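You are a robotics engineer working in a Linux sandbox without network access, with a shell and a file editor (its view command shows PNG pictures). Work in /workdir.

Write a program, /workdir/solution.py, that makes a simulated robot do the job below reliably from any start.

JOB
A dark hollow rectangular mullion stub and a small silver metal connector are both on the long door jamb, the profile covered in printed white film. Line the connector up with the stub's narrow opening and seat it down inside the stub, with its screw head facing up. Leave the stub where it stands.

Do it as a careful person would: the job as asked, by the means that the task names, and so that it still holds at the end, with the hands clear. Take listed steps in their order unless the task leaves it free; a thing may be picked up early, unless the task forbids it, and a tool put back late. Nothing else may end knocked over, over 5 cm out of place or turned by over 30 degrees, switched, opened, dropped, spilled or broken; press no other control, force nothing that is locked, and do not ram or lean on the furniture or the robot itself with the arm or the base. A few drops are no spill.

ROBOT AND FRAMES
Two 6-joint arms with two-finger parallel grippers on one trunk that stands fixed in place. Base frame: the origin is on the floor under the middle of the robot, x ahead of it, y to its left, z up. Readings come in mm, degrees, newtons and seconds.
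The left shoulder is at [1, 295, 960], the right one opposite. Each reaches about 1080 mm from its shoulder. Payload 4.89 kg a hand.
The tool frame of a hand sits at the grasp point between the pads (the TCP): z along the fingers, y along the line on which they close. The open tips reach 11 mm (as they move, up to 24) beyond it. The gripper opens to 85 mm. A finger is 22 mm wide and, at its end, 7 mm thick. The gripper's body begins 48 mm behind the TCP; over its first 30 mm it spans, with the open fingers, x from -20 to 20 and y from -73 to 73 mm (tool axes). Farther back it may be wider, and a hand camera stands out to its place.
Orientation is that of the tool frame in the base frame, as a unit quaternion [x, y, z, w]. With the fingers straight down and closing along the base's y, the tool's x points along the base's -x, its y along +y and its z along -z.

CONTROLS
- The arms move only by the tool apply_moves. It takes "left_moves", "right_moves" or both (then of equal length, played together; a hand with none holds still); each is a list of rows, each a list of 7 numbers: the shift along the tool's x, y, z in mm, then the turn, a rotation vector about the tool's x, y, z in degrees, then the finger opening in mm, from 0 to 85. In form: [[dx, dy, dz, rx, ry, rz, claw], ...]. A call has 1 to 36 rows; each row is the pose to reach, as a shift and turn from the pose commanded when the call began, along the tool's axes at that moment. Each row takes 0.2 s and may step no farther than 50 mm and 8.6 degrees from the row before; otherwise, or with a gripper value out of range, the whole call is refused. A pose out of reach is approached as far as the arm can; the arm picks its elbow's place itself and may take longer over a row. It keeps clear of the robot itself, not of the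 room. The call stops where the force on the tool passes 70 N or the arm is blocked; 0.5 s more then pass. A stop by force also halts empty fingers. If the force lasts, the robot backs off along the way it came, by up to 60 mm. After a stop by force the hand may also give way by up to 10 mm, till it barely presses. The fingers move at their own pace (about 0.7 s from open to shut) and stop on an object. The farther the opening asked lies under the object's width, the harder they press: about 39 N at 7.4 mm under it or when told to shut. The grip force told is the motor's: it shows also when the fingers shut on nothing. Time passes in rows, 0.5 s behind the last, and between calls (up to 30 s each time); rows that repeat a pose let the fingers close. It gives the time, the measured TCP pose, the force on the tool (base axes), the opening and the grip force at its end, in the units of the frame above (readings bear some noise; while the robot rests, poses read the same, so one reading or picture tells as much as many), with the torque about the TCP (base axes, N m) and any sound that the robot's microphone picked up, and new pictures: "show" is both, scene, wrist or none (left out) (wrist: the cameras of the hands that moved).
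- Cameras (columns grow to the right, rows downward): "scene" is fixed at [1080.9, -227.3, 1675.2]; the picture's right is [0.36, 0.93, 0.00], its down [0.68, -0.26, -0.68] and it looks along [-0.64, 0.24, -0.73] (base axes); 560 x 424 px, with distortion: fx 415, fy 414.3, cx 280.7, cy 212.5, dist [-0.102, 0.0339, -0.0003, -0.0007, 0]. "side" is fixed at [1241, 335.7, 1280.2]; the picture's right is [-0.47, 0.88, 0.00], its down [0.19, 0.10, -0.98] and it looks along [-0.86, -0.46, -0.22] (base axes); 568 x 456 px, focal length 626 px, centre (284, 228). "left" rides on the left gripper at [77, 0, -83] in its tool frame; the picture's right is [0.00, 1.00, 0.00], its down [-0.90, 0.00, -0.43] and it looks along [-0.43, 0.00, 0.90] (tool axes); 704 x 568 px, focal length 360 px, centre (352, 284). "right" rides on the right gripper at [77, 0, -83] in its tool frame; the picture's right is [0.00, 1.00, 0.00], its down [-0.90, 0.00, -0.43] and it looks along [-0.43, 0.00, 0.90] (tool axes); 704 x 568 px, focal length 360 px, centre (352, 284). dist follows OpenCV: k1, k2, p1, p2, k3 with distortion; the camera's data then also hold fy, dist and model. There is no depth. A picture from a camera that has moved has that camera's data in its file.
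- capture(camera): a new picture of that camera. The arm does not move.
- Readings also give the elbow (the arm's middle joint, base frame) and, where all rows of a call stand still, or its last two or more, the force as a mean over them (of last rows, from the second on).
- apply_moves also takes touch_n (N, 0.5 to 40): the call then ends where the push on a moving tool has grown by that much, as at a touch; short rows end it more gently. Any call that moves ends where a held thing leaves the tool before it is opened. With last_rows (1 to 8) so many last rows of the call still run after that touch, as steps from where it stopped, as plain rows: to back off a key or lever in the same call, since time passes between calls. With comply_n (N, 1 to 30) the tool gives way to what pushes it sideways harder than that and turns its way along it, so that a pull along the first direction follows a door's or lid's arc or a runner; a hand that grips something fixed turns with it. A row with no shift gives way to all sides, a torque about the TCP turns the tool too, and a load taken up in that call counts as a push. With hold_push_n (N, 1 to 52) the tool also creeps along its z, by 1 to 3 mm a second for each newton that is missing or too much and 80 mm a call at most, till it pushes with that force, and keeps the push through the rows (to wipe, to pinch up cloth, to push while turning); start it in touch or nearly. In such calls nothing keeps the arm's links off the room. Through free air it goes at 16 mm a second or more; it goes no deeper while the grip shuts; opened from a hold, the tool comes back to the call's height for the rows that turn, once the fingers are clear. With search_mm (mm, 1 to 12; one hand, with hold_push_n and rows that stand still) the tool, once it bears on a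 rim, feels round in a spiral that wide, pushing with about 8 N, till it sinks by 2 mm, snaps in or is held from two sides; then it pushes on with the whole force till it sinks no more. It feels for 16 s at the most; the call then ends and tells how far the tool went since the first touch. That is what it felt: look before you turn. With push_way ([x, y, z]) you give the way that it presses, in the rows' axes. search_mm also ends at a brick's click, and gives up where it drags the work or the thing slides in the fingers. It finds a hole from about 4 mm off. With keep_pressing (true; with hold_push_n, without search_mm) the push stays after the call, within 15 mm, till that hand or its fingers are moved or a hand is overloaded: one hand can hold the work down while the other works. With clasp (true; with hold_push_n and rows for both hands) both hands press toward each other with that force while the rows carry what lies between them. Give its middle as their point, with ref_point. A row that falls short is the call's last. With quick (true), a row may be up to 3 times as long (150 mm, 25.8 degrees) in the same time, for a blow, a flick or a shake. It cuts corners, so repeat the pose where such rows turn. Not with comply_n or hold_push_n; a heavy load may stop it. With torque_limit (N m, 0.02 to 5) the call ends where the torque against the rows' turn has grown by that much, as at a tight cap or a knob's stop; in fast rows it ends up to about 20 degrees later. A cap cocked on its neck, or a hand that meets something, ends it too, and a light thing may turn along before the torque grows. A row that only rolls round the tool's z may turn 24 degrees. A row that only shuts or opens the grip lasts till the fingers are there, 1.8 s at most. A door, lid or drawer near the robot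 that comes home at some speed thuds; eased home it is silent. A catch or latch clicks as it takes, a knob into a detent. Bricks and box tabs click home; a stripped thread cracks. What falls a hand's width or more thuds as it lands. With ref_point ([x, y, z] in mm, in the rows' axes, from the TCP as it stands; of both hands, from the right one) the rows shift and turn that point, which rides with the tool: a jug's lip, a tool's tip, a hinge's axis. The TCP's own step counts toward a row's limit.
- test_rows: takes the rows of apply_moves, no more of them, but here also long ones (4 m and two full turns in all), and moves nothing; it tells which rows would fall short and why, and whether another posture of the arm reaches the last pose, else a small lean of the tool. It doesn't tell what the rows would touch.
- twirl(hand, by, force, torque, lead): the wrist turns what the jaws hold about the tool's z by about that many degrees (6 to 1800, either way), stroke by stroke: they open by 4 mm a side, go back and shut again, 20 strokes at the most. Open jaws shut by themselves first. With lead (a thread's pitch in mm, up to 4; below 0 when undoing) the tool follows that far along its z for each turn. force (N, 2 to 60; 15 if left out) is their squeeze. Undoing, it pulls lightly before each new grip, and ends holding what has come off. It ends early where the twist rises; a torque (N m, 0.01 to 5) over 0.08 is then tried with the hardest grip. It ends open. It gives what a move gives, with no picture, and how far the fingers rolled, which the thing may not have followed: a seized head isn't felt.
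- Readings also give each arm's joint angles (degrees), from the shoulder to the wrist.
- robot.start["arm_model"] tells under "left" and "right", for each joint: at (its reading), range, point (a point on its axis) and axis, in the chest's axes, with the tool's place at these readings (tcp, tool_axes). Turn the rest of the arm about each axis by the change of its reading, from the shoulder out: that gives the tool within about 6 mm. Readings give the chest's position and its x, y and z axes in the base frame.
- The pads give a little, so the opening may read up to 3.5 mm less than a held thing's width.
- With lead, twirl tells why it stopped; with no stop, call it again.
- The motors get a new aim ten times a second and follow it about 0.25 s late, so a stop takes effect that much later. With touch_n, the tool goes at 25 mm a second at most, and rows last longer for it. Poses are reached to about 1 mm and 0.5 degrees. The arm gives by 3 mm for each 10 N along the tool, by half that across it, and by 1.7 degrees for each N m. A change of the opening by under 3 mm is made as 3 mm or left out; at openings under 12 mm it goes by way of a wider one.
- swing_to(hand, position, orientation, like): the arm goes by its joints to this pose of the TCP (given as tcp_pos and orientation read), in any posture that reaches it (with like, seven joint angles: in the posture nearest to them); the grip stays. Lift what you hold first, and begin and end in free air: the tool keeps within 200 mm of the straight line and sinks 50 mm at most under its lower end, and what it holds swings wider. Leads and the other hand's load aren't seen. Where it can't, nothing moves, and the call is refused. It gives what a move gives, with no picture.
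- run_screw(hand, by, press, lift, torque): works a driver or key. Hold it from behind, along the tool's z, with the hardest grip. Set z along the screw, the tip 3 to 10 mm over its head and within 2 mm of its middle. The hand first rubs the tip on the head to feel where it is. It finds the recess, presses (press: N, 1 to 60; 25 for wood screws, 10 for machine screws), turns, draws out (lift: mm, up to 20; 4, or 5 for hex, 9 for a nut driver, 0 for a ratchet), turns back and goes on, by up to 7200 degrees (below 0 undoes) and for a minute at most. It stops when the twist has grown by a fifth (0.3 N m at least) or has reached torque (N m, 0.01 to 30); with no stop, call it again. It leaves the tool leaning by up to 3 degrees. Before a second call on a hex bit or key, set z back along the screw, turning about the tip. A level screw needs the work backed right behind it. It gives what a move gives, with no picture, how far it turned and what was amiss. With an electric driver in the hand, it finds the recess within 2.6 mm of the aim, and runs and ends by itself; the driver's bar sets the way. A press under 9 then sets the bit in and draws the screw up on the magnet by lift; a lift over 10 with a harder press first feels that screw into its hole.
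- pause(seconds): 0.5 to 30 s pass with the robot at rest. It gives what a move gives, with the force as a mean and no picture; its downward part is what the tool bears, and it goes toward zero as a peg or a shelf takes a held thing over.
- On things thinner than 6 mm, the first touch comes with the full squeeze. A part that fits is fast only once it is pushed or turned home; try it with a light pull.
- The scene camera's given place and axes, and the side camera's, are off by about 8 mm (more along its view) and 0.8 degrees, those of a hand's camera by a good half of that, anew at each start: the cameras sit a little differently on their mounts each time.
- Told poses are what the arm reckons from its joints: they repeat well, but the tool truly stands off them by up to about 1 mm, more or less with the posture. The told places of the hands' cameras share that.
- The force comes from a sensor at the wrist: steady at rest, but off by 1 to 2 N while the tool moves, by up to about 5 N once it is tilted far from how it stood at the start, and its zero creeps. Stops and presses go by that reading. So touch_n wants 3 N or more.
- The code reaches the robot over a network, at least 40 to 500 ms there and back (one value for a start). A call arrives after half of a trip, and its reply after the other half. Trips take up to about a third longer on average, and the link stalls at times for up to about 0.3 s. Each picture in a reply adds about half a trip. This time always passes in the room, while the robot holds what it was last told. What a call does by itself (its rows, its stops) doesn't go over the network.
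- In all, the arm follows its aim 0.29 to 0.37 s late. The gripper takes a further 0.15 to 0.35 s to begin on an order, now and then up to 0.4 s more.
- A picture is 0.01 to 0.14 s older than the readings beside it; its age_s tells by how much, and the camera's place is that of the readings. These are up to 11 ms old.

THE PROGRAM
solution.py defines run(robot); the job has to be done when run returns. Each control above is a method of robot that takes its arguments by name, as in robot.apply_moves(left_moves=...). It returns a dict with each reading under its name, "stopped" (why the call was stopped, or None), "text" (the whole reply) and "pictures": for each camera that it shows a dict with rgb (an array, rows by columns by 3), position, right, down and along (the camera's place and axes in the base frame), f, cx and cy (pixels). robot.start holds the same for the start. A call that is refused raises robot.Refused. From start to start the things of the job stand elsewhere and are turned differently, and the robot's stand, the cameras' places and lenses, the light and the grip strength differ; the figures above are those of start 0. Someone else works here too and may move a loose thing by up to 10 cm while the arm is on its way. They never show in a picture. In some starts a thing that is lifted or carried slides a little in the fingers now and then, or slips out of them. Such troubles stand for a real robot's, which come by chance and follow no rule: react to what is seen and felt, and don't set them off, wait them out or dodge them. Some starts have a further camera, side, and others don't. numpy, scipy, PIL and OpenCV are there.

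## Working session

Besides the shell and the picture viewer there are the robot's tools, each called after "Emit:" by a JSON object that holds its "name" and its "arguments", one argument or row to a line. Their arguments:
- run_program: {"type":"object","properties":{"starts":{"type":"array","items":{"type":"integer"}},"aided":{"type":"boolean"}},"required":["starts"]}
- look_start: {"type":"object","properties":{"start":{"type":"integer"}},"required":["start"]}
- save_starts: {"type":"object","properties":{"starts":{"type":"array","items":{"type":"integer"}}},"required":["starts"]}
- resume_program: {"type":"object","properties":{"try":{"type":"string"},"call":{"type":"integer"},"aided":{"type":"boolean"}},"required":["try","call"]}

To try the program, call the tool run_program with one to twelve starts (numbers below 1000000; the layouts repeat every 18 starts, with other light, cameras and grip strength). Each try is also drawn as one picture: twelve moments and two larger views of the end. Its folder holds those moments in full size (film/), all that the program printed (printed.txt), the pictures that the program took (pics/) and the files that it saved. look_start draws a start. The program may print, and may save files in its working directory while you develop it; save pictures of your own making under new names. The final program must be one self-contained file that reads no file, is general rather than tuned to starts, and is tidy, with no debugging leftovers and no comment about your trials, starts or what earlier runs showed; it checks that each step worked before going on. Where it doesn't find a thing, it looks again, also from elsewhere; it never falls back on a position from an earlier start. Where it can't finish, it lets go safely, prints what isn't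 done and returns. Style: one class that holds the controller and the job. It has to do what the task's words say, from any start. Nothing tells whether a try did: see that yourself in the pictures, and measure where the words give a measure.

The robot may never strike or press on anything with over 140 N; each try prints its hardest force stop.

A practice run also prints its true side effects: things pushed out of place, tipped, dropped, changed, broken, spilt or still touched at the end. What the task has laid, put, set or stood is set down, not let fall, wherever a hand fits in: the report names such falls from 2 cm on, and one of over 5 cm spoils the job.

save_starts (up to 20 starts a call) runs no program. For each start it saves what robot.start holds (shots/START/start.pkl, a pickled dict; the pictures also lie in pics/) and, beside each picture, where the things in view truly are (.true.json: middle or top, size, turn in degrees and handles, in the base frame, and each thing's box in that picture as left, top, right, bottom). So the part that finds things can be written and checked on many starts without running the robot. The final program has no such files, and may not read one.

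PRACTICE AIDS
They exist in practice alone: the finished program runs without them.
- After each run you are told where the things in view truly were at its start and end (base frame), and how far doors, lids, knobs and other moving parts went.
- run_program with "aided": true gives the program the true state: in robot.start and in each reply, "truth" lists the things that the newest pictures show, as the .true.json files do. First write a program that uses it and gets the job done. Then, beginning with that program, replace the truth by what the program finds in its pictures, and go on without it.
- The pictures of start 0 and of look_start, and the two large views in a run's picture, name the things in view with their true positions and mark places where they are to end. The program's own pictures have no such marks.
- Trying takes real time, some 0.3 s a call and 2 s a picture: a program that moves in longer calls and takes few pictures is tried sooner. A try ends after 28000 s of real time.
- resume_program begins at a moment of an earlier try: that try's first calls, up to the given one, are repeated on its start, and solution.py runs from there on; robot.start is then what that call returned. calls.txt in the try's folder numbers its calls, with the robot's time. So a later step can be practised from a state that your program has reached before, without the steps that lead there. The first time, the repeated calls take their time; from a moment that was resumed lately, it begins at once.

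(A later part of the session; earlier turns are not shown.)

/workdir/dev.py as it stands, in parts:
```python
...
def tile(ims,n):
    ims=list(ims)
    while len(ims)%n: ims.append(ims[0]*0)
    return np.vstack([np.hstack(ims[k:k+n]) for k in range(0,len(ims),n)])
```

View /workdir/v/a.png

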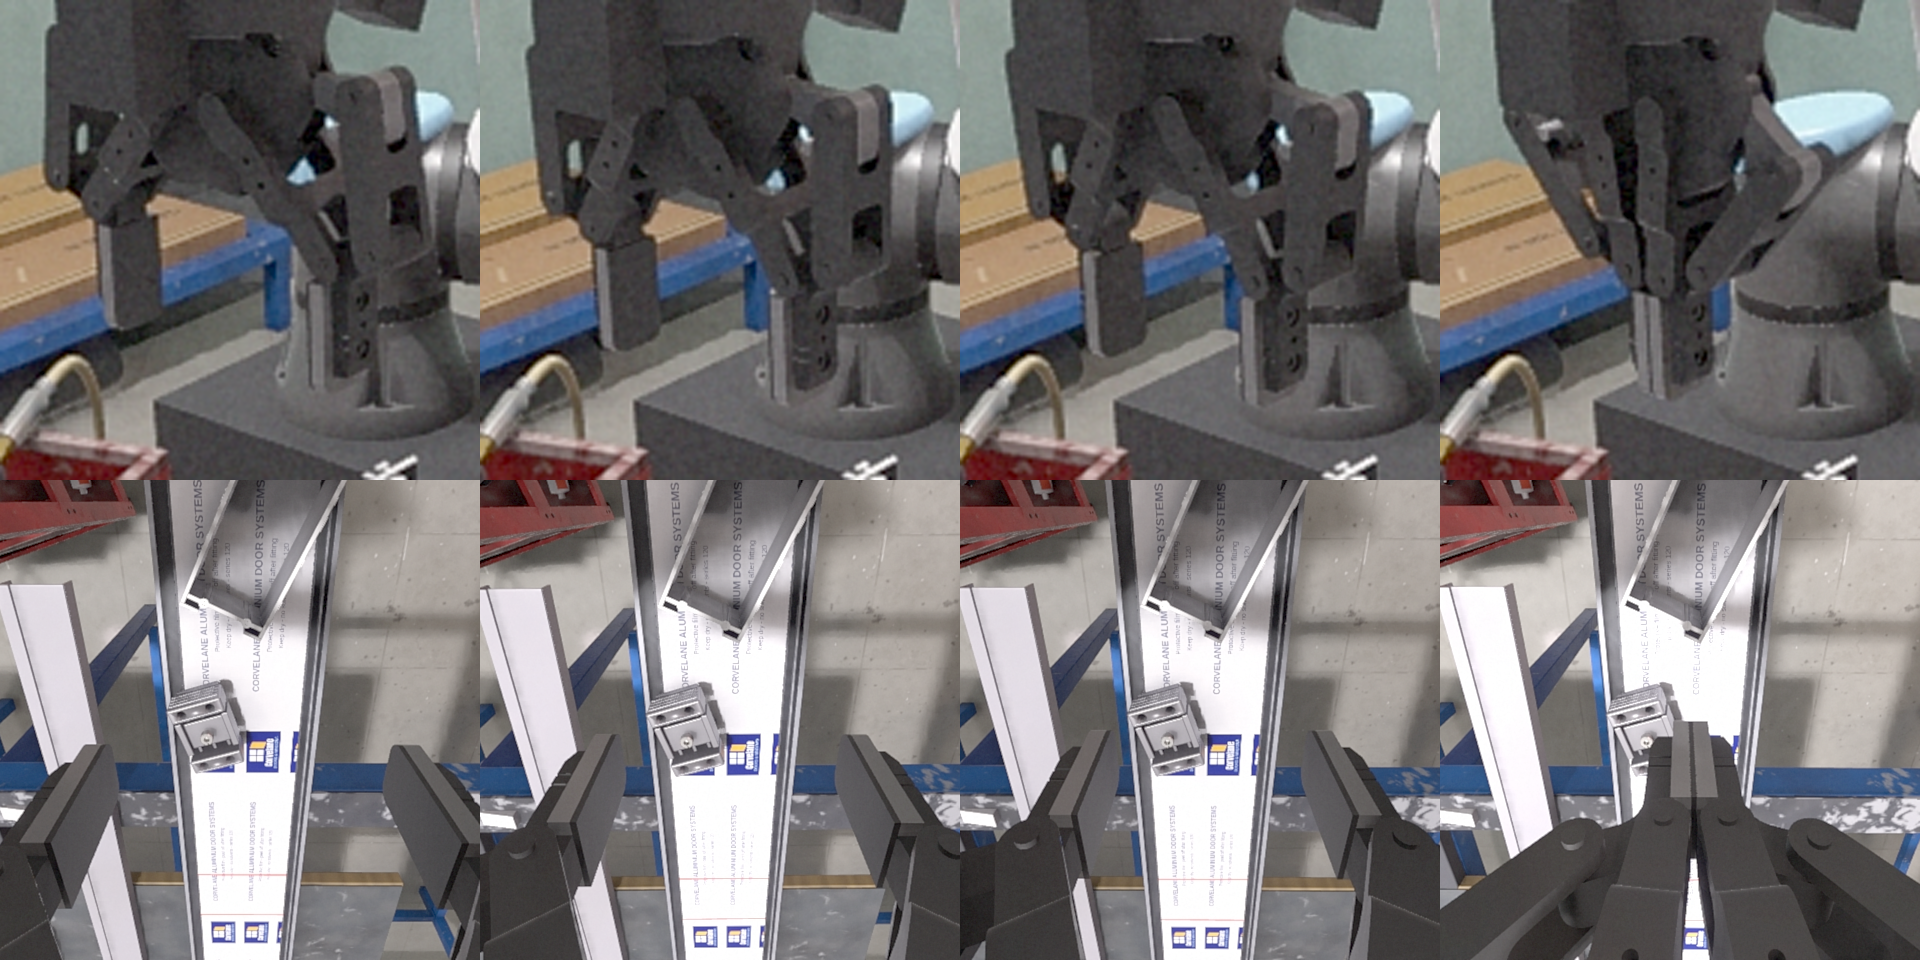

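```bash
cd /workdir; cat > base.py <<'EOF'
import pickle
import numpy as np
from scipy.spatial.transform import Rotation as Rot

CAM = np.array([77., 0, -83])
CAMZ = np.array([-0.43, 0, 0.9028])

def tool_rot(yaw, pitch=0.):
    return (Rot.from_euler('z', yaw, degrees=True) * Rot.from_euler('y', 180 - pitch, degrees=True)).as_matrix()

class X:
    def __init__(s, robot):
        s.r = robot; s.last = dict(robot.start); s.log = []; s.truth = {}
        s.upd(robot.start)
    def upd(s, c):
        s.last.update(c)
        for t in c.get('truth', []) or []: s.truth[t['name']] = t
    def pose(s, h):
        return np.array(s.last[h + '_tcp_pos']), Rot.from_quat(s.last[h + '_orientation']).as_matrix()
    def rep(s, h, tag=''):
        print(tag, s.last['time_s'], s.last[h + '_tcp_pos'], s.last['stopped'], 'F', s.last[h + '_wrist_force'], s.last[h + '_ft_torque'], 'w', s.last[h + '_gripper_width'], s.last[h + '_grasp_force'])
    def move(s, h, p, R, w=85, step=35, tag='', **kw):
        for _ in range(4):
            p0, R0 = s.pose(h)
            d = R0.T @ (np.array(p) - p0); rv = Rot.from_matrix(R0.T @ R).as_rotvec(degrees=True)
            n = int(max(1, np.ceil(np.linalg.norm(d) / step), np.ceil(np.linalg.norm(rv) / 7)))
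            rows = [[*(d * k / n), *(rv * k / n), w] for k in range(1, n + 1)]
            s.upd(s.r.apply_moves(**{h + '_moves': [[float(v) for v in r] for r in rows[:36]]}, show='none', **kw))
            if n <= 36 or s.last['stopped']: break
        if tag: s.rep(h, tag)
    def grip(s, h, w, n=3):
        s.upd(s.r.apply_moves(**{h + '_moves': [[0, 0, 0, 0, 0, 0, w]] * n}, show='none')); s.rep(h, 'grip %s' % w)
    def snap(s, h, tag):
        s.upd(s.r.capture(camera=h))
        s.log.append((tag, h, dict(s.last)))
    def look(s, h, target, dist, yaw, pitch, tag, w=85):
        R = tool_rot(yaw, pitch)
        p = np.array(target) - R @ CAMZ * dist - R @ CAM
        s.move(h, p, R, w); s.snap(h, tag)
    def save(s):
        pickle.dump(s.log, open('log.pkl', 'wb'))
EOF
cat base.py > solution.py; cat >> solution.py <<'EOF'
def run(robot):
    x = X(robot)
    c = x.truth['mullion connector']; st = x.truth['short mullion stub bore']
    x.move('left', [350, 350, 1300], tool_rot(0))
    h = 'right'
    cx, cy = c['centre'][:2]; R = tool_rot(c['yaw'] - 90)
    x.move(h, [cx, cy, 1070], R, 78); x.snap(h, 'hover')
    x.move(h, [cx, cy, 1011.5], R, 78, step=10, tag='down'); x.snap(h, 'down')
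    x.grip(h, 50); x.snap(h, 'grip'); print(x.last['text'])
    x.move(h, [cx, cy, 1075], R, 50, step=15, tag='up'); x.snap(h, 'up')
    sx, sy = st['top'][:2]; R = tool_rot(st['yaw'] - 270)
    x.move(h, [sx, sy, 1075], R, 50, tag='over'); x.snap(h, 'over'); x.snap('side', 'over')
    x.move(h, [sx, sy, 1062], R, 50, tag='over'); x.snap(h, 'over')
    for z in (1050, 1035, 1025, 1020, 1015, 1012, 1008):
        x.move(h, [sx, sy, z], R, 50, step=3, tag='in', touch_n=4); x.snap(h, 'in')
        if x.last['stopped']: break
    x.snap('side', 'in'); print(x.truth['mullion connector'], x.truth['short mullion stub'])
    x.grip(h, 65); x.snap(h, 'open'); print(x.truth['mullion connector'], x.truth['short mullion stub'])
    x.grip(h, 68); x.snap(h, 'open'); print(x.truth['mullion connector'], x.truth['short mullion stub'])
    x.move(h, [sx, sy, 1075], R, 68, step=5, tag='out'); x.snap(h, 'out')
    print(x.truth['mullion connector'], x.truth['short mullion stub'])
    x.save()
EOF
```

```text
(no output)
```

Emit:
{"name": "run_program", "arguments": {
  "starts": [4],
  "aided": true
}}

```text
start 4: the program ran to its end; ended at 45 s after 35 calls; force stops 0; side effects: none; picture: runs/004_start4/film.png
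truly, at the start (base frame, mm): mullion connector middle [736.0, -28.0, 990.0], turned 17.0 degrees; short mullion stub bore top [591.0, 9.0, 975.0], turned 154.0 degrees; short mullion stub middle [587.0, 11.0, 997.0], turned 154.0 degrees; jamb end channel middle [524.0, -2.0, 959.0], slid to 7.0 (shut 0.0, open 20.0); first connector far cheek middle [730.0, -10.0, 992.0], slid to 3.2 (shut 0.0, open 3.0); first connector screw middle [736.0, -28.0, 1004.0], turned to 1800.0 degrees (shut 0.0, open 1800.0); first connector near cheek middle [742.0, -46.0, 992.0], slid to 3.2 (shut 0.0, open 3.0)
truly, at the end (base frame, mm): mullion connector middle [591.0, 8.0, 990.0], turned -26.0 degrees; short mullion stub bore top [591.0, 9.0, 975.0], turned 154.0 degrees; first connector screw middle [591.0, 8.0, 1004.0], turned to 1800.0 degrees (shut 0.0, open 1800.0); short mullion stub middle [588.0, 11.0, 997.0], turned 154.0 degrees; first connector far cheek middle [599.0, 25.0, 992.0], slid to 3.2 (shut 0.0, open 3.0); first connector near cheek middle [583.0, -8.0, 992.0], slid to 3.2 (shut 0.0, open 3.0); jamb end channel middle [524.0, -2.0, 959.0], slid to 7.0 (shut 0.0, open 20.0)
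truly, parts that move: jamb end channel slides from 0 (shut) to 20 (open) mm: 7 at the start, 7 to 7 on the way, 7 at the end; first connector far cheek slides from 0 (shut) to 3 (open) mm: 3.2 at the start, 3.2 to 3.2 on the way, 3.2 at the end; first connector screw turns from 0 (shut) to 1800 (open) degrees: 1800 at the start, 1800 to 1800 on the way, 1800 at the end; first connector near cheek slides from 0 (shut) to 3 (open) mm: 3.2 at the start, 3.2 to 3.2 on the way, 3.2 at the end
 21.5
in 21.9 [590.9, 8.6, 1049.6] None F [0.0, 0.6, -0.5] [-0.07, 0.01, 0.01] w 61.9 21.7
in 24.5 [591.0, 8.7, 1035.6] None F [-0.3, 0.3, -1.1] [-0.03, -0.03, 0.0] w 61.9 21.5
in 26.9 [591.0, 8.8, 1024.7] None F [0.1, 0.0, -0.6] [0.01, 0.02, 0.01] w 61.9 21.6
in 28.9 [590.4, 9.4, 1019.8] None F [0.5, 0.0, -0.7] [0.01, 0.08, 0.0] w 61.9 21.9
in 31.1 [591.0, 8.7, 1017.3] stopped in row 2 (right hand): the force on the tool changed by as much as was asked; the commanded pose now lies on the row's line, as far along as the tool got F [0.1, 0.1, 0.3] [0.0, 0.01, 0.0] w 61.9 22.0
in 33.1 [590.9, 8.7, 1016.9] stopped in row 2 (right hand): the force on the tool changed by as much as was asked; the commanded pose now lies on the row's line, as far along as the tool got F [-0.1, 0.2, -0.3] [-0.01, 0.01, -0.01] w 61.9 22.0
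in 35.1 [591.0, 8.7, 1016.9] stopped in row 3 (right hand): the force on the tool changed by as much as was asked; the commanded pose now lies on the row's line, as far along as the tool got F [0.4, 0.4, 0.1] [-0.03, 0.02, -0.01] w 61.9 22.1
{'name': 'mullion connector', 'centre': [591.0, 8.0, 990.0], 'size': [62.0, 42.0, 30.0], 'yaw': -26.0, 'tilt': 0, 'foot_top_z': [975.0, 1005.0]} {'name': 'short mullion stub', 'centre': [587.0, 11.0, 997.0], 'size': [116.0, 54.0, 45.0], 'yaw': 154.0, 'tilt': 0, 'foot_top_z': [975.0, 1020.0]}
grip 65 37.9 [591.0, 8.8, 1016.9] None F [0.0, 0.3, -0.3] [-0.04, 0.0, 0.0] w 65.1 0.0
{'name': 'mullion connector', 'centre': [591.0, 8.0, 990.0], 'size': [62.0, 42.0, 30.0], 'yaw': -26.0, 'tilt': 0, 'foot_top_z': [975.0, 1005.0]} {'name': 'short mullion stub', 'centre': [587.0, 11.0, 997.0], 'size': [116.0, 54.0, 45.0], 'yaw': 154.0, 'tilt': 0, 'foot_top_z': [975.0, 1020.0]}
grip 68 40.0 [591.0, 8.8, 1016.9] None F [-0.1, 0.4, 0.0] [-0.04, 0.0, 0.0] w 68.5 0.0
{'name': 'mullion connector', 'centre': [591.0, 8.0, 990.0], 'size': [62.0, 42.0, 30.0], 'yaw': -26.0, 'tilt': 0, 'foot_top_z': [975.0, 1005.0]} {'name': 'short mullion stub', 'centre': [587.0, 11.0, 997.0], 'size': [116.0, 54.0, 45.0], 'yaw': 154.0, 'tilt': 0, 'foot_top_z': [975.0, 1020.0]}
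out 44.1 [591.1, 8.9, 1075.0] None F [0.0, -0.3, -0.4] [0.04, 0.01, -0.01] w 68.5 0.0
{'name': 'mullion connector', 'centre': [591.0, 8.0, 990.0], 'size': [62.0, 42.0, 30.0], 'yaw': -26.0, 'tilt': 0, 'foot_top_z': [975.0, 1005.0]} {'name': 'short mullion stub', 'centre': [588.0, 11.0, 997.0], 'size': [116.0, 54.0, 45.0], 'yaw': 154.0, 'tilt': 0, 'foot_top_z': [975.0, 1020.0]}
```

```bash
cd /workdir; head -40 runs/004_start4/printed.txt | cut -c1-250; python3 -c "
from dev import *
L=pickle.load(open('runs/004_start4/log.pkl','rb'))
print([(i,l[0],l[1]) for i,l in enumerate(L)])
P=[l[2]['pictures'][l[1]] for l in L]
cv2.imwrite('v/a.png',tile([P[i]['rgb'][:,:,::-1] for i in (0,1,2,4,6,11,13,16,17)],3))
"
```

```text
down 8.7 [735.4, -27.7, 1011.6] None F [-0.1, -0.1, 0.1] [0.03, -0.01, 0.02] w 78.3 0.0
grip 50 11.4 [735.4, -27.7, 1012.0] None F [-0.3, 0.3, 0.8] [-0.05, -0.03, 0.01] w 61.9 22.0
taken
up 14.0 [736.5, -28.3, 1074.6] None F [-0.1, 0.1, -1.2] [-0.01, 0.0, -0.01] w 61.9 21.9
over 17.0 [590.9, 9.2, 1074.8] None F [-0.3, 0.7, -1.1] [-0.08, -0.05, -0.01] w 61.9 22.0
over 19.4 [591.2, 9.4, 1062.4] None F [0.0, 0.2, -0.8] [-0.01, -0.02, 0.02] w 61.9 21.5
in 21.9 [590.9, 8.6, 1049.6] None F [0.0, 0.6, -0.5] [-0.07, 0.01, 0.01] w 61.9 21.7
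in 24.5 [591.0, 8.7, 1035.6] None F [-0.3, 0.3, -1.1] [-0.03, -0.03, 0.0] w 61.9 21.5
in 26.9 [591.0, 8.8, 1024.7] None F [0.1, 0.0, -0.6] [0.01, 0.02, 0.01] w 61.9 21.6
in 28.9 [590.4, 9.4, 1019.8] None F [0.5, 0.0, -0.7] [0.01, 0.08, 0.0] w 61.9 21.9
in 31.1 [591.0, 8.7, 1017.3] stopped in row 2 (right hand): the force on the tool changed by as much as was asked; the commanded pose now lies on the row's line, as far along as the tool got F [0.1, 0.1, 0.3] [0.0, 0.01, 0.0] w 61.9 22.0
in 33.1 [590.9, 8.7, 1016.9] stopped in row 2 (right hand): the force on the tool changed by as much as was asked; the commanded pose now lies on the row's line, as far along as the tool got F [-0.1, 0.2, -0.3] [-0.01, 0.01, -0.01] w 61.9 22.0
in 35.1 [591.0, 8.7, 1016.9] stopped in row 3 (right hand): the force on the tool changed by as much as was asked; the commanded pose now lies on the row's line, as far along as the tool got F [0.4, 0.4, 0.1] [-0.03, 0.02, -0.01] w 61.9 22.1
{'name': 'mullion connector', 'centre': [591.0, 8.0, 990.0], 'size': [62.0, 42.0, 30.0], 'yaw': -26.0, 'tilt': 0, 'foot_top_z': [975.0, 1005.0]} {'name': 'short mullion stub', 'centre': [587.0, 11.0, 997.0], 'size': [116.0, 54.0, 45.0], 'yaw': 154.0,
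grip 65 37.9 [591.0, 8.8, 1016.9] None F [0.0, 0.3, -0.3] [-0.04, 0.0, 0.0] w 65.1 0.0
{'name': 'mullion connector', 'centre': [591.0, 8.0, 990.0], 'size': [62.0, 42.0, 30.0], 'yaw': -26.0, 'tilt': 0, 'foot_top_z': [975.0, 1005.0]} {'name': 'short mullion stub', 'centre': [587.0, 11.0, 997.0], 'size': [116.0, 54.0, 45.0], 'yaw': 154.0,
grip 68 40.0 [591.0, 8.8, 1016.9] None F [-0.1, 0.4, 0.0] [-0.04, 0.0, 0.0] w 68.5 0.0
{'name': 'mullion connector', 'centre': [591.0, 8.0, 990.0], 'size': [62.0, 42.0, 30.0], 'yaw': -26.0, 'tilt': 0, 'foot_top_z': [975.0, 1005.0]} {'name': 'short mullion stub', 'centre': [587.0, 11.0, 997.0], 'size': [116.0, 54.0, 45.0], 'yaw': 154.0,
out 44.1 [591.1, 8.9, 1075.0] None F [0.0, -0.3, -0.4] [0.04, 0.01, -0.01] w 68.5 0.0
{'name': 'mullion connector', 'centre': [591.0, 8.0, 990.0], 'size': [62.0, 42.0, 30.0], 'yaw': -26.0, 'tilt': 0, 'foot_top_z': [975.0, 1005.0]} {'name': 'short mullion stub', 'centre': [588.0, 11.0, 997.0], 'size': [116.0, 54.0, 45.0], 'yaw': 154.0,
[(0, 'hover', 'right'), (1, 'down', 'right'), (2, 'grip', 'right'), (3, 'up', 'right'), (4, 'over', 'right'), (5, 'over', 'side'), (6, 'over', 'right'), (7, 'in', 'right'), (8, 'in', 'right'), (9, 'in', 'right'), (10, 'in', 'right'), (11, 'in', 'right'), (12, 'in', 'right'), (13, 'in', 'right'), (14, 'in', 'side'), (15, 'open', 'right'), (16, 'open', 'right'), (17, 'out', 'right')]
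```

View /workdir/v/a.png

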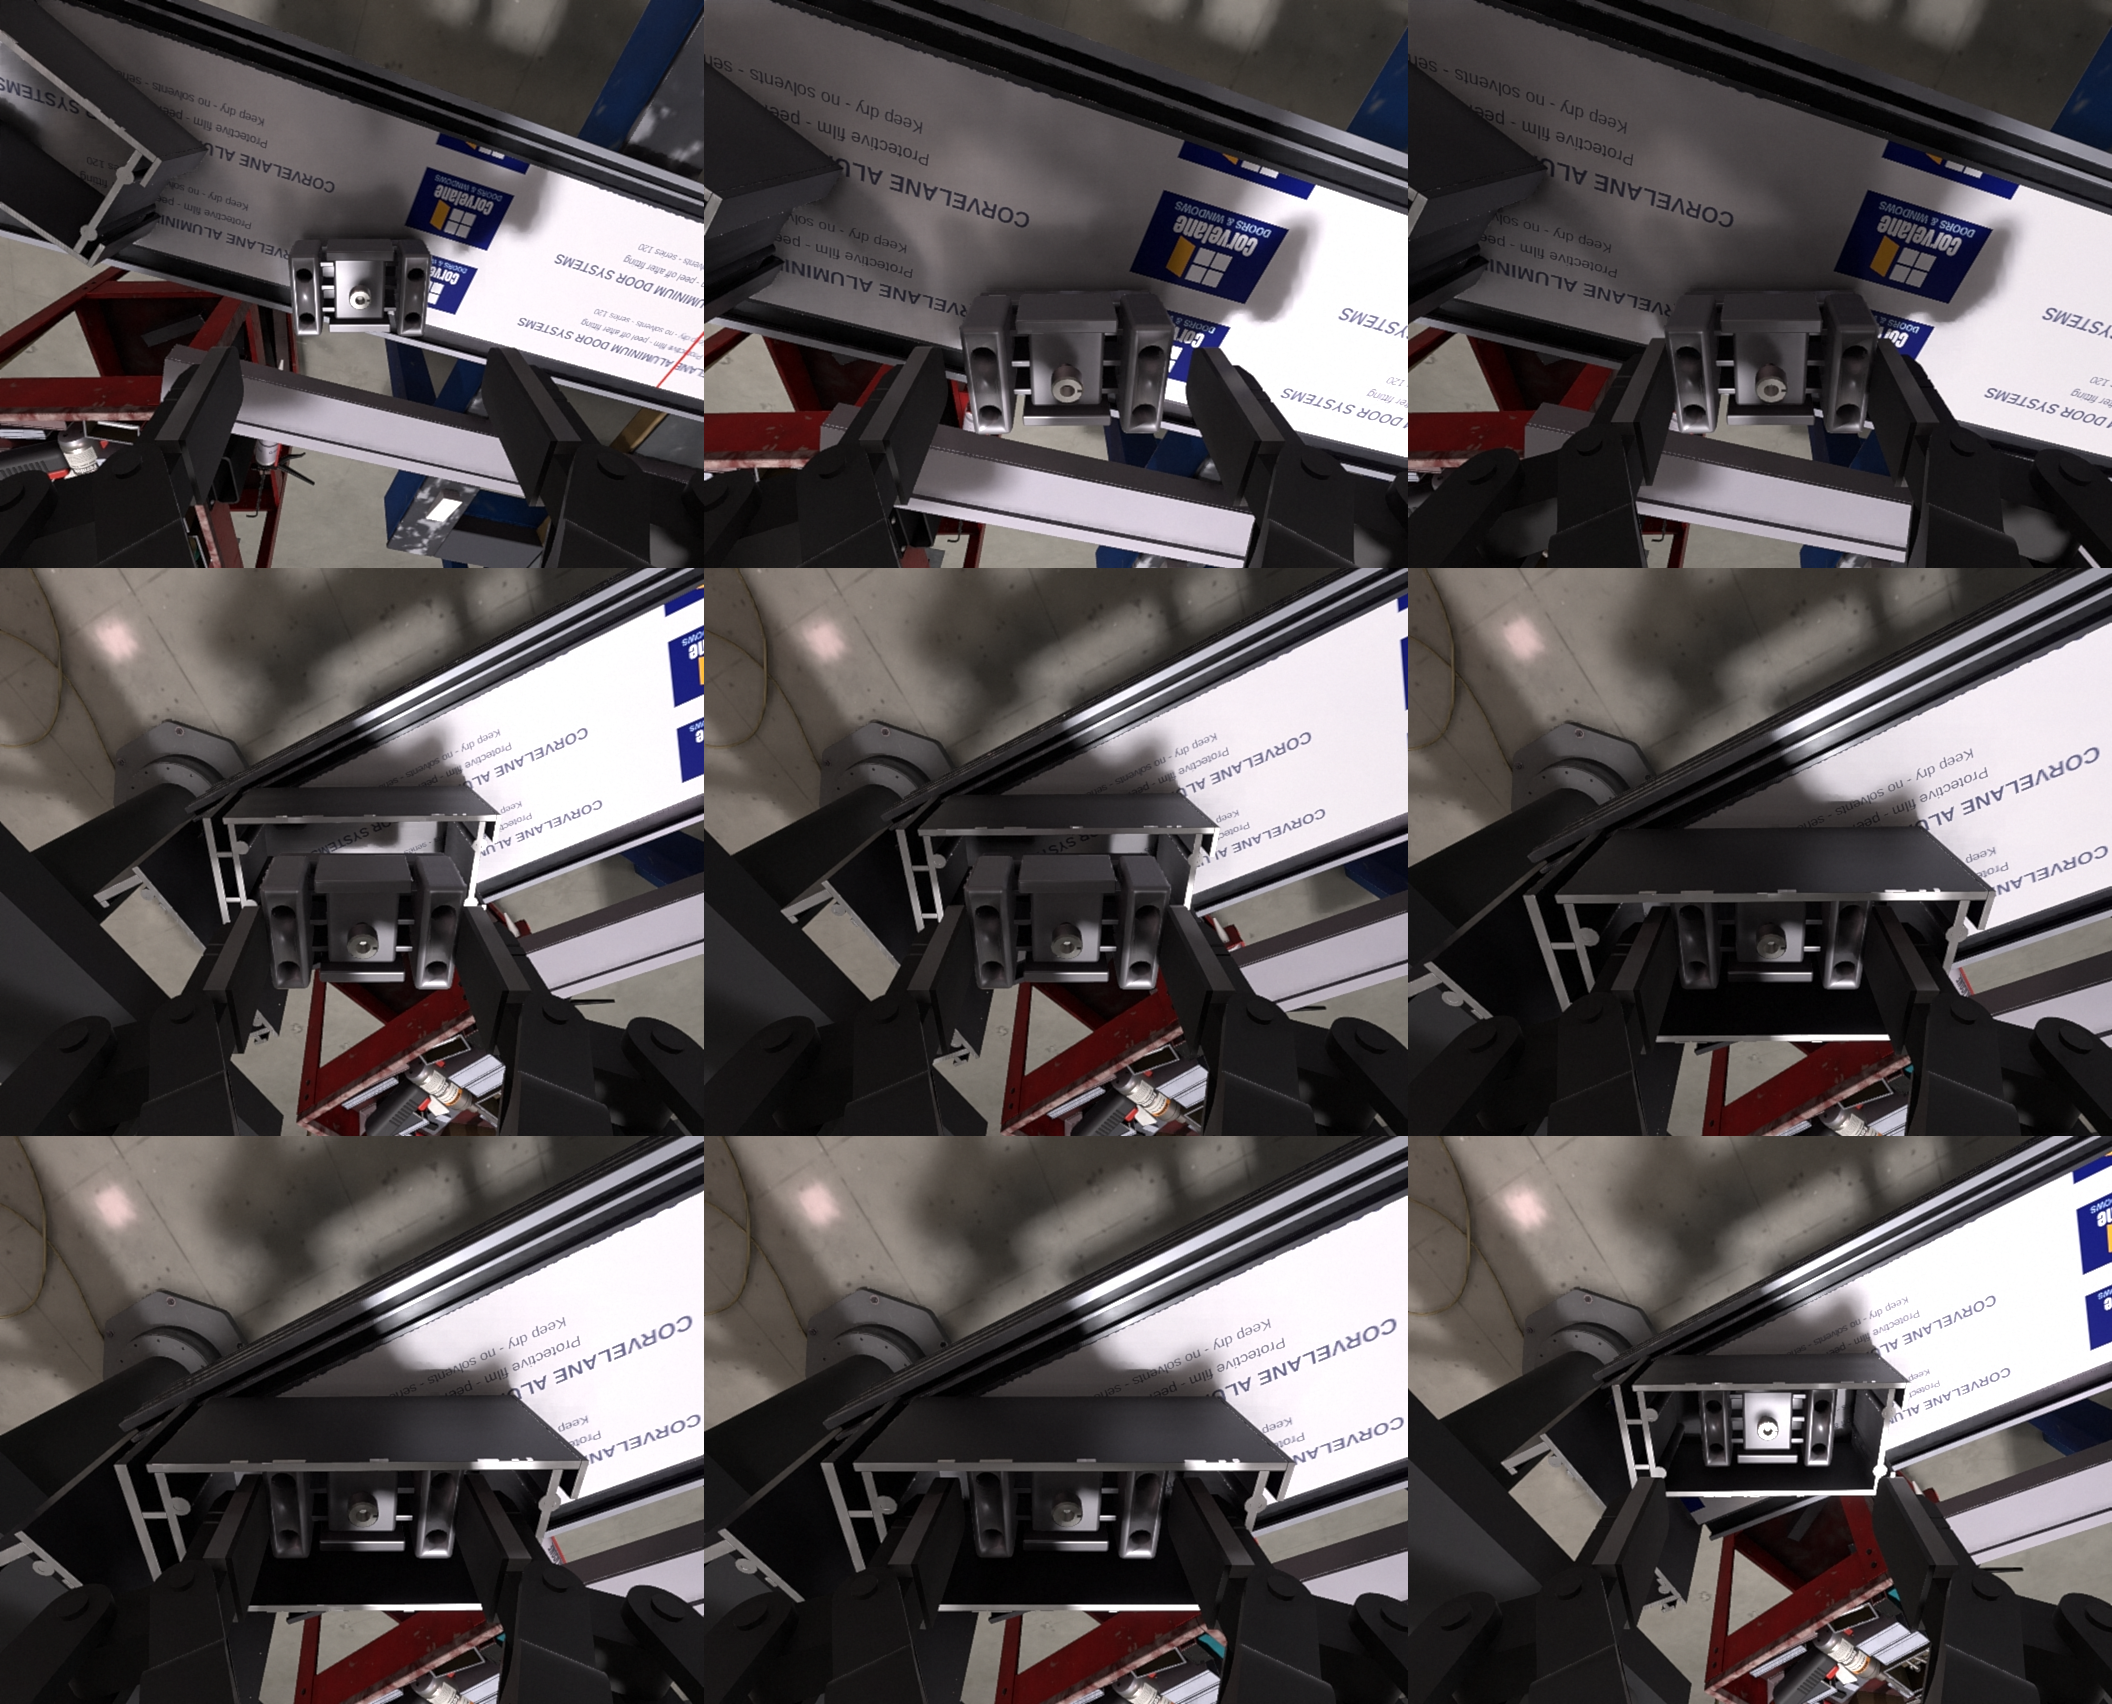

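```bash
cd /workdir; cat base.py > solution.py; cat >> solution.py <<'EOF'
def run(robot):
    x = X(robot)
    c = x.truth['mullion connector']; st = x.truth['short mullion stub bore']
    x.move('left', [350, 350, 1300], tool_rot(0))
    h = 'right'
    def tr(): print('   ', [(x.truth[n]['centre'], x.truth[n]['yaw'], x.truth[n]['tilt']) for n in ('mullion connector', 'short mullion stub')])
    def wrap(a): return (a + 70) % 180 - 70
    cx, cy = c['centre'][:2]; R = tool_rot(wrap(c['yaw'] - 90))
    x.move(h, [cx, cy, 1070], R, 78); x.snap(h, 'hover')
    x.move(h, [cx, cy, 1000], R, 78, step=10, tag='down'); x.snap(h, 'down'); tr()
    x.grip(h, 0, 6); x.snap(h, 'grip'); tr()
    x.move(h, [cx, cy, 1020], R, 0, step=5, tag='up'); x.snap(h, 'up'); tr()
    x.move(h, [cx, cy, 1065], R, 0, step=15, tag='up'); x.snap(h, 'up'); tr()
    sx, sy = st['top'][:2]; R = tool_rot(wrap(st['yaw'] - 270))
    x.move(h, [sx, sy, 1065], R, 0, tag='over'); x.snap(h, 'over'); tr()
    x.move(h, [sx, sy, 995], R, 0, step=3, tag='in', touch_n=4); x.snap(h, 'in'); tr()
    for w in (65, 68, 71, 74):
        x.grip(h, w); x.snap(h, 'open'); tr()
    x.move(h, [sx, sy, 1075], R, 74, step=5, tag='out'); x.snap(h, 'out'); tr()
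    x.save()
EOF
```

```text
(no output)
```

Emit:
{"name": "run_program", "arguments": {
  "starts": [4,10,12],
  "aided": true
}}

```text
start 4: the program ran to its end; ended at 52 s after 25 calls; force stops 0; side effects: stub was pushed out of place; stub is still touched; picture: runs/005_start4/film.png
truly, at the start (base frame, mm): mullion connector middle [736.0, -28.0, 990.0], turned 17.0 degrees; short mullion stub bore top [591.0, 9.0, 975.0], turned 154.0 degrees; short mullion stub middle [587.0, 11.0, 997.0], turned 154.0 degrees; jamb end channel middle [524.0, -2.0, 959.0], slid to 7.0 (shut 0.0, open 20.0); first connector far cheek middle [730.0, -10.0, 992.0], slid to 3.2 (shut 0.0, open 3.0); first connector screw middle [736.0, -28.0, 1004.0], turned to 1800.0 degrees (shut 0.0, open 1800.0); first connector near cheek middle [742.0, -46.0, 992.0], slid to 3.2 (shut 0.0, open 3.0)
truly, at the end (base frame, mm): mullion connector middle [590.0, 10.0, 990.0], turned -26.0 degrees; short mullion stub bore top [591.0, 9.0, 1049.0], turned 155.0 degrees; short mullion stub middle [588.0, 11.0, 1072.0], turned 155.0 degrees; first connector screw middle [590.0, 10.0, 1004.0], turned to 1800.0 degrees (shut 0.0, open 1800.0); first connector far cheek middle [599.0, 26.0, 992.0], slid to 3.2 (shut 0.0, open 3.0); first connector near cheek middle [582.0, -7.0, 992.0], slid to 3.2 (shut 0.0, open 3.0); jamb end channel middle [524.0, -2.0, 959.0], slid to 7.0 (shut 0.0, open 20.0)
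truly, parts that move: jamb end channel slides from 0 (shut) to 20 (open) mm: 7 at the start, 7 to 7 on the way, 7 at the end; first connector far cheek slides from 0 (shut) to 3 (open) mm: 3.2 at the start, 3.2 to 3.2 on the way, 3.2 at the end; first connector screw turns from 0 (shut) to 1800 (open) degrees: 1800 at the start, 1800 to 1800 on the way, 1800 at the end; first connector near cheek slides from 0 (shut) to 3 (open) mm: 3.2 at the start, 3.2 to 3.2 on the way, 3.2 at the end; first connector screw shank slides from 0 (shut) to 4 (open) mm: 4 at the start, 4 to 4 on the way, 4 at the end
down 10.0 [734.8, -28.5, 1000.4] None F [0.3, 0.3, 0.0] [-0.04, 0.05, 0.01] w 78.3 0.0
    [([736.0, -28.0, 990.0], 17.0, 0), ([587.0, 11.0, 997.0], 154.0, 0)]
grip 0 13.4 [734.8, -28.5, 1000.6] None F [0.6, 0.1, 2.8] [-0.03, 0.08, 0.0] w 61.9 21.8
    [([735.0, -28.0, 990.0], 17.0, 0), ([587.0, 11.0, 997.0], 154.0, 0)]
up 15.8 [736.7, -27.6, 1019.3] None F [-0.2, 0.6, -1.5] [-0.07, -0.03, 0.0] w 61.9 21.7
    [([737.0, -27.0, 1009.0], 17.0, 0), ([587.0, 11.0, 997.0], 154.0, 0)]
up 18.2 [736.3, -27.9, 1064.6] None F [-0.4, 0.4, -1.0] [-0.04, -0.05, -0.01] w 61.9 21.4
    [([736.0, -27.0, 1054.0], 17.0, 0), ([587.0, 11.0, 997.0], 154.0, 0)]
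over 21.2 [591.4, 8.6, 1065.1] None F [0.8, 0.1, -1.5] [-0.01, 0.11, -0.02] w 61.9 21.6
    [([591.0, 9.0, 1054.0], -26.0, 0), ([587.0, 11.0, 997.0], 154.0, 0)]
in 27.5 [590.4, 9.1, 1000.6] stopped in row 24 (right hand): the force on the tool changed by as much as was asked; the commanded pose now lies on the row's line, as far along as the tool got F [0.6, 0.2, 0.8] [-0.03, 0.05, 0.01] w 61.9 21.5
    [([590.0, 10.0, 990.0], -26.0, 0), ([587.0, 11.0, 997.0], 154.0, 0)]
grip 65 30.3 [590.4, 9.1, 1000.6] None F [0.0, 0.1, 0.5] [0.0, 0.0, 0.01] w 65.1 0.0
    [([590.0, 10.0, 990.0], -26.0, 0), ([587.0, 11.0, 997.0], 154.0, 0)]
grip 68 32.5 [590.4, 9.1, 1000.6] None F [-0.3, -0.1, 0.6] [0.02, -0.05, 0.03] w 66.4 0.0
    [([590.0, 10.0, 990.0], -26.0, 0), ([587.0, 11.0, 997.0], 154.0, 0)]
grip 71 39.5 [590.4, 9.1, 1000.6] None F [0.0, 0.1, 0.3] [0.03, 0.01, 0.0] w 66.4 0.1
    [([590.0, 10.0, 990.0], -26.0, 0), ([587.0, 11.0, 998.0], 154.0, 0)]
grip 74 46.5 [590.4, 9.2, 1000.5] None F [0.0, 0.2, 0.4] [0.0, 0.01, 0.0] w 66.4 0.0
    [([590.0, 10.0, 990.0], -26.0, 0), ([587.0, 11.0, 998.0], 154.0, 0)]
out 51.1 [591.2, 8.9, 1074.8] None F [0.1, 0.6, -0.8] [-0.08, 0.0, -0.01] w 66.4 0.0
    [([590.0, 10.0, 990.0], -26.0, 0), ([588.0, 11.0, 1072.0], 155.0, 0)]

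start 10: the program ran to its end; ended at 38 s after 25 calls; force stops 0; side effects: stub was pushed out of place; stub is still touched; picture: runs/005_start10/film.png
truly, at the start (base frame, mm): mullion connector middle [751.0, -49.0, 990.0], turned -21.0 degrees; short mullion stub bore top [633.0, -32.0, 975.0], turned -146.0 degrees; short mullion stub middle [630.0, -34.0, 997.0], turned -146.0 degrees; jamb end channel middle [524.0, -52.0, 959.0], slid to 7.0 (shut 0.0, open 20.0); first connector screw middle [751.0, -49.0, 1004.0], turned to 1800.0 degrees (shut 0.0, open 1800.0); first connector far cheek middle [758.0, -32.0, 992.0], slid to 3.2 (shut 0.0, open 3.0); first connector near cheek middle [744.0, -67.0, 992.0], slid to 3.2 (shut 0.0, open 3.0)
truly, at the end (base frame, mm): mullion connector middle [633.0, -31.0, 990.0], turned -146.0 degrees; short mullion stub bore top [633.0, -32.0, 1044.0], turned -146.0 degrees; short mullion stub middle [630.0, -34.0, 1066.0], turned -146.0 degrees; first connector screw middle [633.0, -31.0, 1004.0], turned to 1800.0 degrees (shut 0.0, open 1800.0); first connector far cheek middle [643.0, -47.0, 992.0], slid to 3.2 (shut 0.0, open 3.0); first connector near cheek middle [622.0, -16.0, 992.0], slid to 3.2 (shut 0.0, open 3.0); jamb end channel middle [524.0, -52.0, 959.0], slid to 7.0 (shut 0.0, open 20.0); white wedge middle [890.0, -300.0, 935.0], turned -90.0 degrees
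truly, parts that move: jamb end channel slides from 0 (shut) to 20 (open) mm: 7 at the start, 7 to 7 on the way, 7 at the end; first connector screw turns from 0 (shut) to 1800 (open) degrees: 1800 at the start, 1800 to 1800 on the way, 1800 at the end; first connector far cheek slides from 0 (shut) to 3 (open) mm: 3.2 at the start, 3.2 to 3.2 on the way, 3.2 at the end; first connector near cheek slides from 0 (shut) to 3 (open) mm: 3.2 at the start, 3.2 to 3.2 on the way, 3.2 at the end; first connector screw shank slides from 0 (shut) to 4 (open) mm: 4 at the start, 4 to 4 on the way, 4 at the end
down 8.1 [751.0, -48.7, 1000.0] None F [-0.1, 0.1, 0.5] [-0.01, -0.01, 0.02] w 78.3 0.1
    [([751.0, -49.0, 990.0], -21.0, 0), ([630.0, -34.0, 997.0], -146.0, 0)]
grip 0 10.7 [751.0, -48.6, 1000.1] None F [0.6, 0.2, 0.2] [-0.03, 0.04, 0.04] w 61.9 25.6
    [([751.0, -49.0, 990.0], -21.0, 0), ([630.0, -34.0, 997.0], -146.0, 0)]
up 12.3 [750.7, -49.7, 1019.5] None F [0.3, 0.1, -1.5] [-0.02, 0.04, -0.02] w 61.9 25.9
    [([751.0, -50.0, 1009.0], -21.0, 1), ([630.0, -34.0, 997.0], -146.0, 0)]
up 14.0 [751.3, -48.6, 1064.8] None F [0.5, 0.1, -0.9] [-0.02, 0.07, -0.02] w 61.9 25.6
    [([751.0, -49.0, 1055.0], -20.0, 0), ([630.0, -34.0, 997.0], -146.0, 0)]
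over 18.4 [633.2, -31.8, 1065.6] None F [0.0, -0.4, -0.5] [0.07, 0.0, 0.0] w 61.9 25.0
    [([633.0, -31.0, 1051.0], -146.0, 1), ([630.0, -34.0, 997.0], -146.0, 0)]
in 23.7 [633.1, -32.3, 1005.8] stopped in row 23 (right hand): the force on the tool changed by as much as was asked; the commanded pose now lies on the row's line, as far along as the tool got F [0.6, 0.2, 0.9] [0.0, 0.03, 0.02] w 61.9 25.9
    [([633.0, -31.0, 990.0], -146.0, 1), ([630.0, -34.0, 997.0], -146.0, 0)]
grip 65 25.5 [633.0, -32.3, 1005.8] None F [0.3, 0.3, 0.6] [-0.03, 0.04, 0.02] w 65.1 0.1
    [([633.0, -31.0, 990.0], -146.0, 0), ([630.0, -34.0, 997.0], -146.0, 0)]
grip 68 27.0 [633.0, -32.3, 1005.8] None F [0.5, 0.1, 0.2] [0.0, 0.07, 0.01] w 67.6 0.0
    [([633.0, -31.0, 990.0], -146.0, 0), ([630.0, -34.0, 997.0], -146.0, 0)]
grip 71 28.4 [633.0, -32.3, 1005.8] None F [0.4, 0.0, 0.7] [-0.03, 0.1, 0.01] w 67.6 0.1
    [([633.0, -31.0, 990.0], -146.0, 0), ([630.0, -34.0, 997.0], -146.0, 0)]
grip 74 34.6 [633.0, -32.3, 1005.8] None F [0.5, 0.1, 0.1] [-0.01, 0.06, 0.02] w 68.0 0.1
    [([633.0, -31.0, 990.0], -146.0, 0), ([630.0, -34.0, 998.0], -146.0, 0)]
out 38.3 [632.7, -32.0, 1074.5] None F [0.2, -0.1, -1.7] [0.02, 0.02, 0.0] w 68.0 0.0
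    [([633.0, -31.0, 990.0], -146.0, 0), ([630.0, -34.0, 1066.0], -146.0, 0)]

start 12: the program ran to its end; ended at 44 s after 25 calls; force stops 0; side effects: stub is still touched; picture: runs/005_start12/film.png
truly, at the start (base frame, mm): mullion connector middle [759.0, -12.0, 990.0], turned -84.0 degrees; short mullion stub bore top [544.0, 23.0, 975.0], turned -91.0 degrees; short mullion stub middle [544.0, 19.0, 997.0], turned -91.0 degrees; jamb end channel middle [524.0, -2.0, 959.0], slid to 7.0 (shut 0.0, open 20.0); first connector near cheek middle [741.0, -14.0, 992.0], slid to 3.2 (shut 0.0, open 3.0)
truly, at the end (base frame, mm): mullion connector middle [637.0, 8.0, 990.0], turned -88.0 degrees; short mullion stub bore top [544.0, 23.0, 1050.0], turned -92.0 degrees; short mullion stub middle [544.0, 19.0, 1072.0], turned -92.0 degrees; first connector near cheek middle [618.0, 7.0, 992.0], slid to 3.2 (shut 0.0, open 3.0); first connector screw middle [637.0, 8.0, 1004.0], turned to 1800.0 degrees (shut 0.0, open 1800.0); jamb end channel middle [524.0, -2.0, 959.0], slid to 7.0 (shut 0.0, open 20.0); first connector far cheek middle [656.0, 9.0, 992.0], slid to 3.2 (shut 0.0, open 3.0)
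truly, parts that move: jamb end channel slides from 0 (shut) to 20 (open) mm: 7 at the start, 7 to 7 on the way, 7 at the end; first connector near cheek slides from 0 (shut) to 3 (open) mm: 3.2 at the start, 3.2 to 3.2 on the way, 3.2 at the end; first connector screw turns from 0 (shut) to 1800 (open) degrees: 1800 at the start, 1800 to 1800 on the way, 1800 at the end; first connector far cheek slides from 0 (shut) to 3 (open) mm: 3.2 at the start, 3.2 to 3.2 on the way, 3.2 at the end; first connector screw shank slides from 0 (shut) to 4 (open) mm: 4 at the start, 4 to 4 on the way, 4 at the end
down 7.6 [759.1, -11.7, 1000.6] None F [-0.4, -0.3, -0.2] [0.04, -0.05, 0.03] w 78.3 0.0
    [([759.0, -12.0, 990.0], -84.0, 0), ([544.0, 19.0, 997.0], -91.0, 0)]
grip 0 10.4 [759.1, -11.6, 1000.8] None F [-0.4, -0.3, -0.4] [0.05, -0.03, 0.02] w 61.9 44.4
    [([759.0, -12.0, 990.0], -84.0, 0), ([544.0, 19.0, 997.0], -91.0, 0)]
up 12.2 [759.2, -12.1, 1019.7] None F [-0.3, -0.1, -1.3] [0.02, -0.03, 0.02] w 61.9 44.1
    [([759.0, -12.0, 1009.0], -84.0, 0), ([544.0, 19.0, 997.0], -91.0, 0)]
up 14.0 [758.8, -12.3, 1065.1] None F [-0.5, -0.3, -0.7] [0.04, -0.07, 0.01] w 61.9 44.3
    [([759.0, -12.0, 1054.0], -84.0, 0), ([544.0, 19.0, 997.0], -91.0, 0)]
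over 16.4 [558.2, 20.4, 1064.6] stopped in row 7 (right hand): the held thing left the tool; the commanded pose is now the measured one F [-0.3, -0.5, -0.1] [0.08, -0.03, 0.0] w 10.6 0.0
    [([637.0, 8.0, 990.0], -88.0, 0), ([544.0, 19.0, 997.0], -91.0, 0)]
in 22.3 [544.5, 22.9, 999.0] stopped in row 24 (right hand): the force on the tool changed by as much as was asked; the commanded pose now lies on the row's line, as far along as the tool got F [-0.2, -0.2, 0.9] [0.0, -0.05, 0.04] w 0.0 35.1
    [([637.0, 8.0, 990.0], -88.0, 0), ([544.0, 19.0, 997.0], -91.0, 0)]
grip 65 24.9 [544.5, 22.9, 999.3] None F [-0.2, 0.0, 0.1] [-0.01, -0.04, 0.0] w 65.4 0.0
    [([637.0, 8.0, 990.0], -88.0, 0), ([544.0, 19.0, 997.0], -91.0, 0)]
grip 68 26.4 [544.5, 22.9, 999.2] None F [-0.2, -0.3, 0.3] [0.04, -0.02, 0.01] w 66.1 0.1
    [([637.0, 8.0, 990.0], -88.0, 0), ([544.0, 19.0, 997.0], -91.0, 0)]
grip 71 32.8 [544.5, 22.9, 999.2] None F [-0.1, 0.1, 0.1] [-0.02, 0.0, 0.02] w 66.1 0.0
    [([637.0, 8.0, 990.0], -88.0, 0), ([544.0, 19.0, 997.0], -91.0, 0)]
grip 74 39.2 [544.5, 22.9, 999.2] None F [-0.3, 0.2, -0.1] [-0.04, -0.07, 0.01] w 66.5 0.2
    [([637.0, 8.0, 990.0], -88.0, 0), ([544.0, 19.0, 997.0], -91.0, 0)]
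out 43.4 [544.2, 22.7, 1074.1] None F [-0.6, -0.3, -1.6] [0.08, -0.09, 0.03] w 66.5 0.1
    [([637.0, 8.0, 990.0], -88.0, 0), ([544.0, 19.0, 1072.0], -92.0, 0)]
```

```bash
cd /workdir; cat > kin.py <<'EOF'
import numpy as np
from scipy.spatial.transform import Rotation as Rot
def axes(pose):
    pose=np.asarray(pose,float)
    e=np.stack([pose[...,3],180-pose[...,4],pose[...,5]],-1)
    return Rot.from_euler('ZYX',e.reshape(-1,3),degrees=True).as_matrix().reshape(pose.shape[:-1]+(3,3))
def arm(hand,pose):
    pose=np.asarray(pose,float); s=1 if hand=='right' else -1
    R=axes(pose); z=R[...,2]
    W=pose[...,:3]-242*z-np.array([60,-420*s,960])
    r=np.hypot(W[...,0],W[...,1]); hd=np.arctan2(W[...,1],W[...,0])-s*np.arcsin(134/r)
    n=np.stack([-np.sin(hd),np.cos(hd),0*hd],-1)
    a=np.cross(z,n); a/=np.linalg.norm(a,axis=-1,keepdims=True)
    w1=W-100*a-s*134*n
    d=np.linalg.norm(w1,axis=-1)
    x=-R[...,0]
    q7=np.degrees(np.arctan2((np.cross(a,x)*z).sum(-1),(a*x).sum(-1)))
    return d,q7,np.degrees(hd)
EOF
python3 -c "
from kin import *
import pickle,json,glob
print(arm('right',[444.8,-163.8,1249.1,0,0,0]),arm('left',[367.4,124.8,1278.2,0,0,0]),np.sqrt(425**2+392**2+2*425*392*np.cos(np.radians([78.6,77.4]))))
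print(arm('right',[726.3,4.4,1031.9,107,-25.5,0]),np.sqrt(425**2+392**2+2*425*392*np.cos(np.radians([37.6]))))
for i in range(18):
    th={}
    for f in glob.glob(f'shots/{i}/pics/*.true.json'):
        for t in json.load(open(f))['things']: th[t['name']]=t
    c=th['mullion connector']; out=[]
    for h in ('left','right'):
        for k in (90,0):
            best=99
            for p in range(-60,61):
                d,q,_=arm(h,[*c['centre'][:2],1015,c['yaw']+k,p,0])
                if d<808: best=min(best,abs(p))
            out.append(best)
    s=th.get('short mullion stub bore',None); s=s['top'] if s else th['short mullion stub']['centre']
    print(i,c['centre'],'min tilt L(end,side) R(end,side)',out,'stub',s,[int(arm(h,[*s[:2],1065,0,0,0])[0]) for h in ('left','right')])
"
```

```text
(np.float64(631.9276985758067), np.float64(16.805933731909914), np.float64(16.805933731909914)) (np.float64(637.6445915353582), np.float64(-25.514738209218166), np.float64(-25.51473820921817)) [632.57286206 637.94539581]
(np.float64(774.4935690004177), np.float64(-75.50516262453256), np.float64(30.1342574743045)) [773.48555847]
0 [825.0, -8.0, 990.0] min tilt L(end,side) R(end,side) [4, 11, 2, 3] stub [600.0, 14.0, 975.0] [660, 675]
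1 [991.0, 3.0, 990.0] min tilt L(end,side) R(end,side) [40, 99, 99, 40] stub [650.0, -30.0, 975.0] [719, 688]
2 [902.0, -10.0, 990.0] min tilt L(end,side) R(end,side) [99, 19, 29, 19] stub [582.0, -29.0, 975.0] [671, 640]
3 [882.0, 16.0, 990.0] min tilt L(end,side) R(end,side) [44, 12, 16, 41] stub [612.0, 4.0, 997.0] [674, 678]
4 [736.0, -28.0, 990.0] min tilt L(end,side) R(end,side) [0, 0, 0, 0] stub [591.0, 9.0, 975.0] [657, 666]
5 [953.0, -59.0, 990.0] min tilt L(end,side) R(end,side) [38, 99, 26, 44] stub [600.0, -36.0, 975.0] [687, 649]
6 [905.0, 41.0, 990.0] min tilt L(end,side) R(end,side) [14, 99, 39, 27] stub [698.0, 61.0, 975.0] [710, 770]
7 [902.0, -39.0, 990.0] min tilt L(end,side) R(end,side) [27, 35, 99, 13] stub [747.0, -52.0, 975.0] [801, 752]
8 [900.0, -27.0, 990.0] min tilt L(end,side) R(end,side) [99, 20, 22, 18] stub [631.0, -5.0, 975.0] [692, 687]
9 [878.0, -36.0, 990.0] min tilt L(end,side) R(end,side) [99, 16, 12, 14] stub [737.0, -34.0, 975.0] [784, 752]
10 [751.0, -49.0, 990.0] min tilt L(end,side) R(end,side) [0, 0, 0, 0] stub [633.0, -32.0, 975.0] [708, 674]
11 [975.0, 47.0, 990.0] min tilt L(end,side) R(end,side) [34, 99, 99, 39] stub [588.0, 38.0, 975.0] [640, 681]
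12 [759.0, -12.0, 990.0] min tilt L(end,side) R(end,side) [0, 0, 0, 0] stub [544.0, 23.0, 975.0] [618, 643]
13 [940.0, 3.0, 990.0] min tilt L(end,side) R(end,side) [29, 51, 27, 99] stub [703.0, 18.0, 975.0] [733, 751]
14 [960.0, 79.0, 990.0] min tilt L(end,side) R(end,side) [25, 49, 44, 99] stub [840.0, 60.0, 975.0] [825, 877]
15 [946.0, 69.0, 990.0] min tilt L(end,side) R(end,side) [34, 25, 35, 99] stub [651.0, 57.0, 975.0] [676, 734]
16 [968.0, 10.0, 990.0] min tilt L(end,side) R(end,side) [40, 53, 34, 99] stub [640.0, 4.0, 975.0] [694, 698]
17 [959.0, 38.0, 990.0] min tilt L(end,side) R(end,side) [99, 26, 60, 46] stub [611.0, -20.0, 975.0] [686, 665]
```

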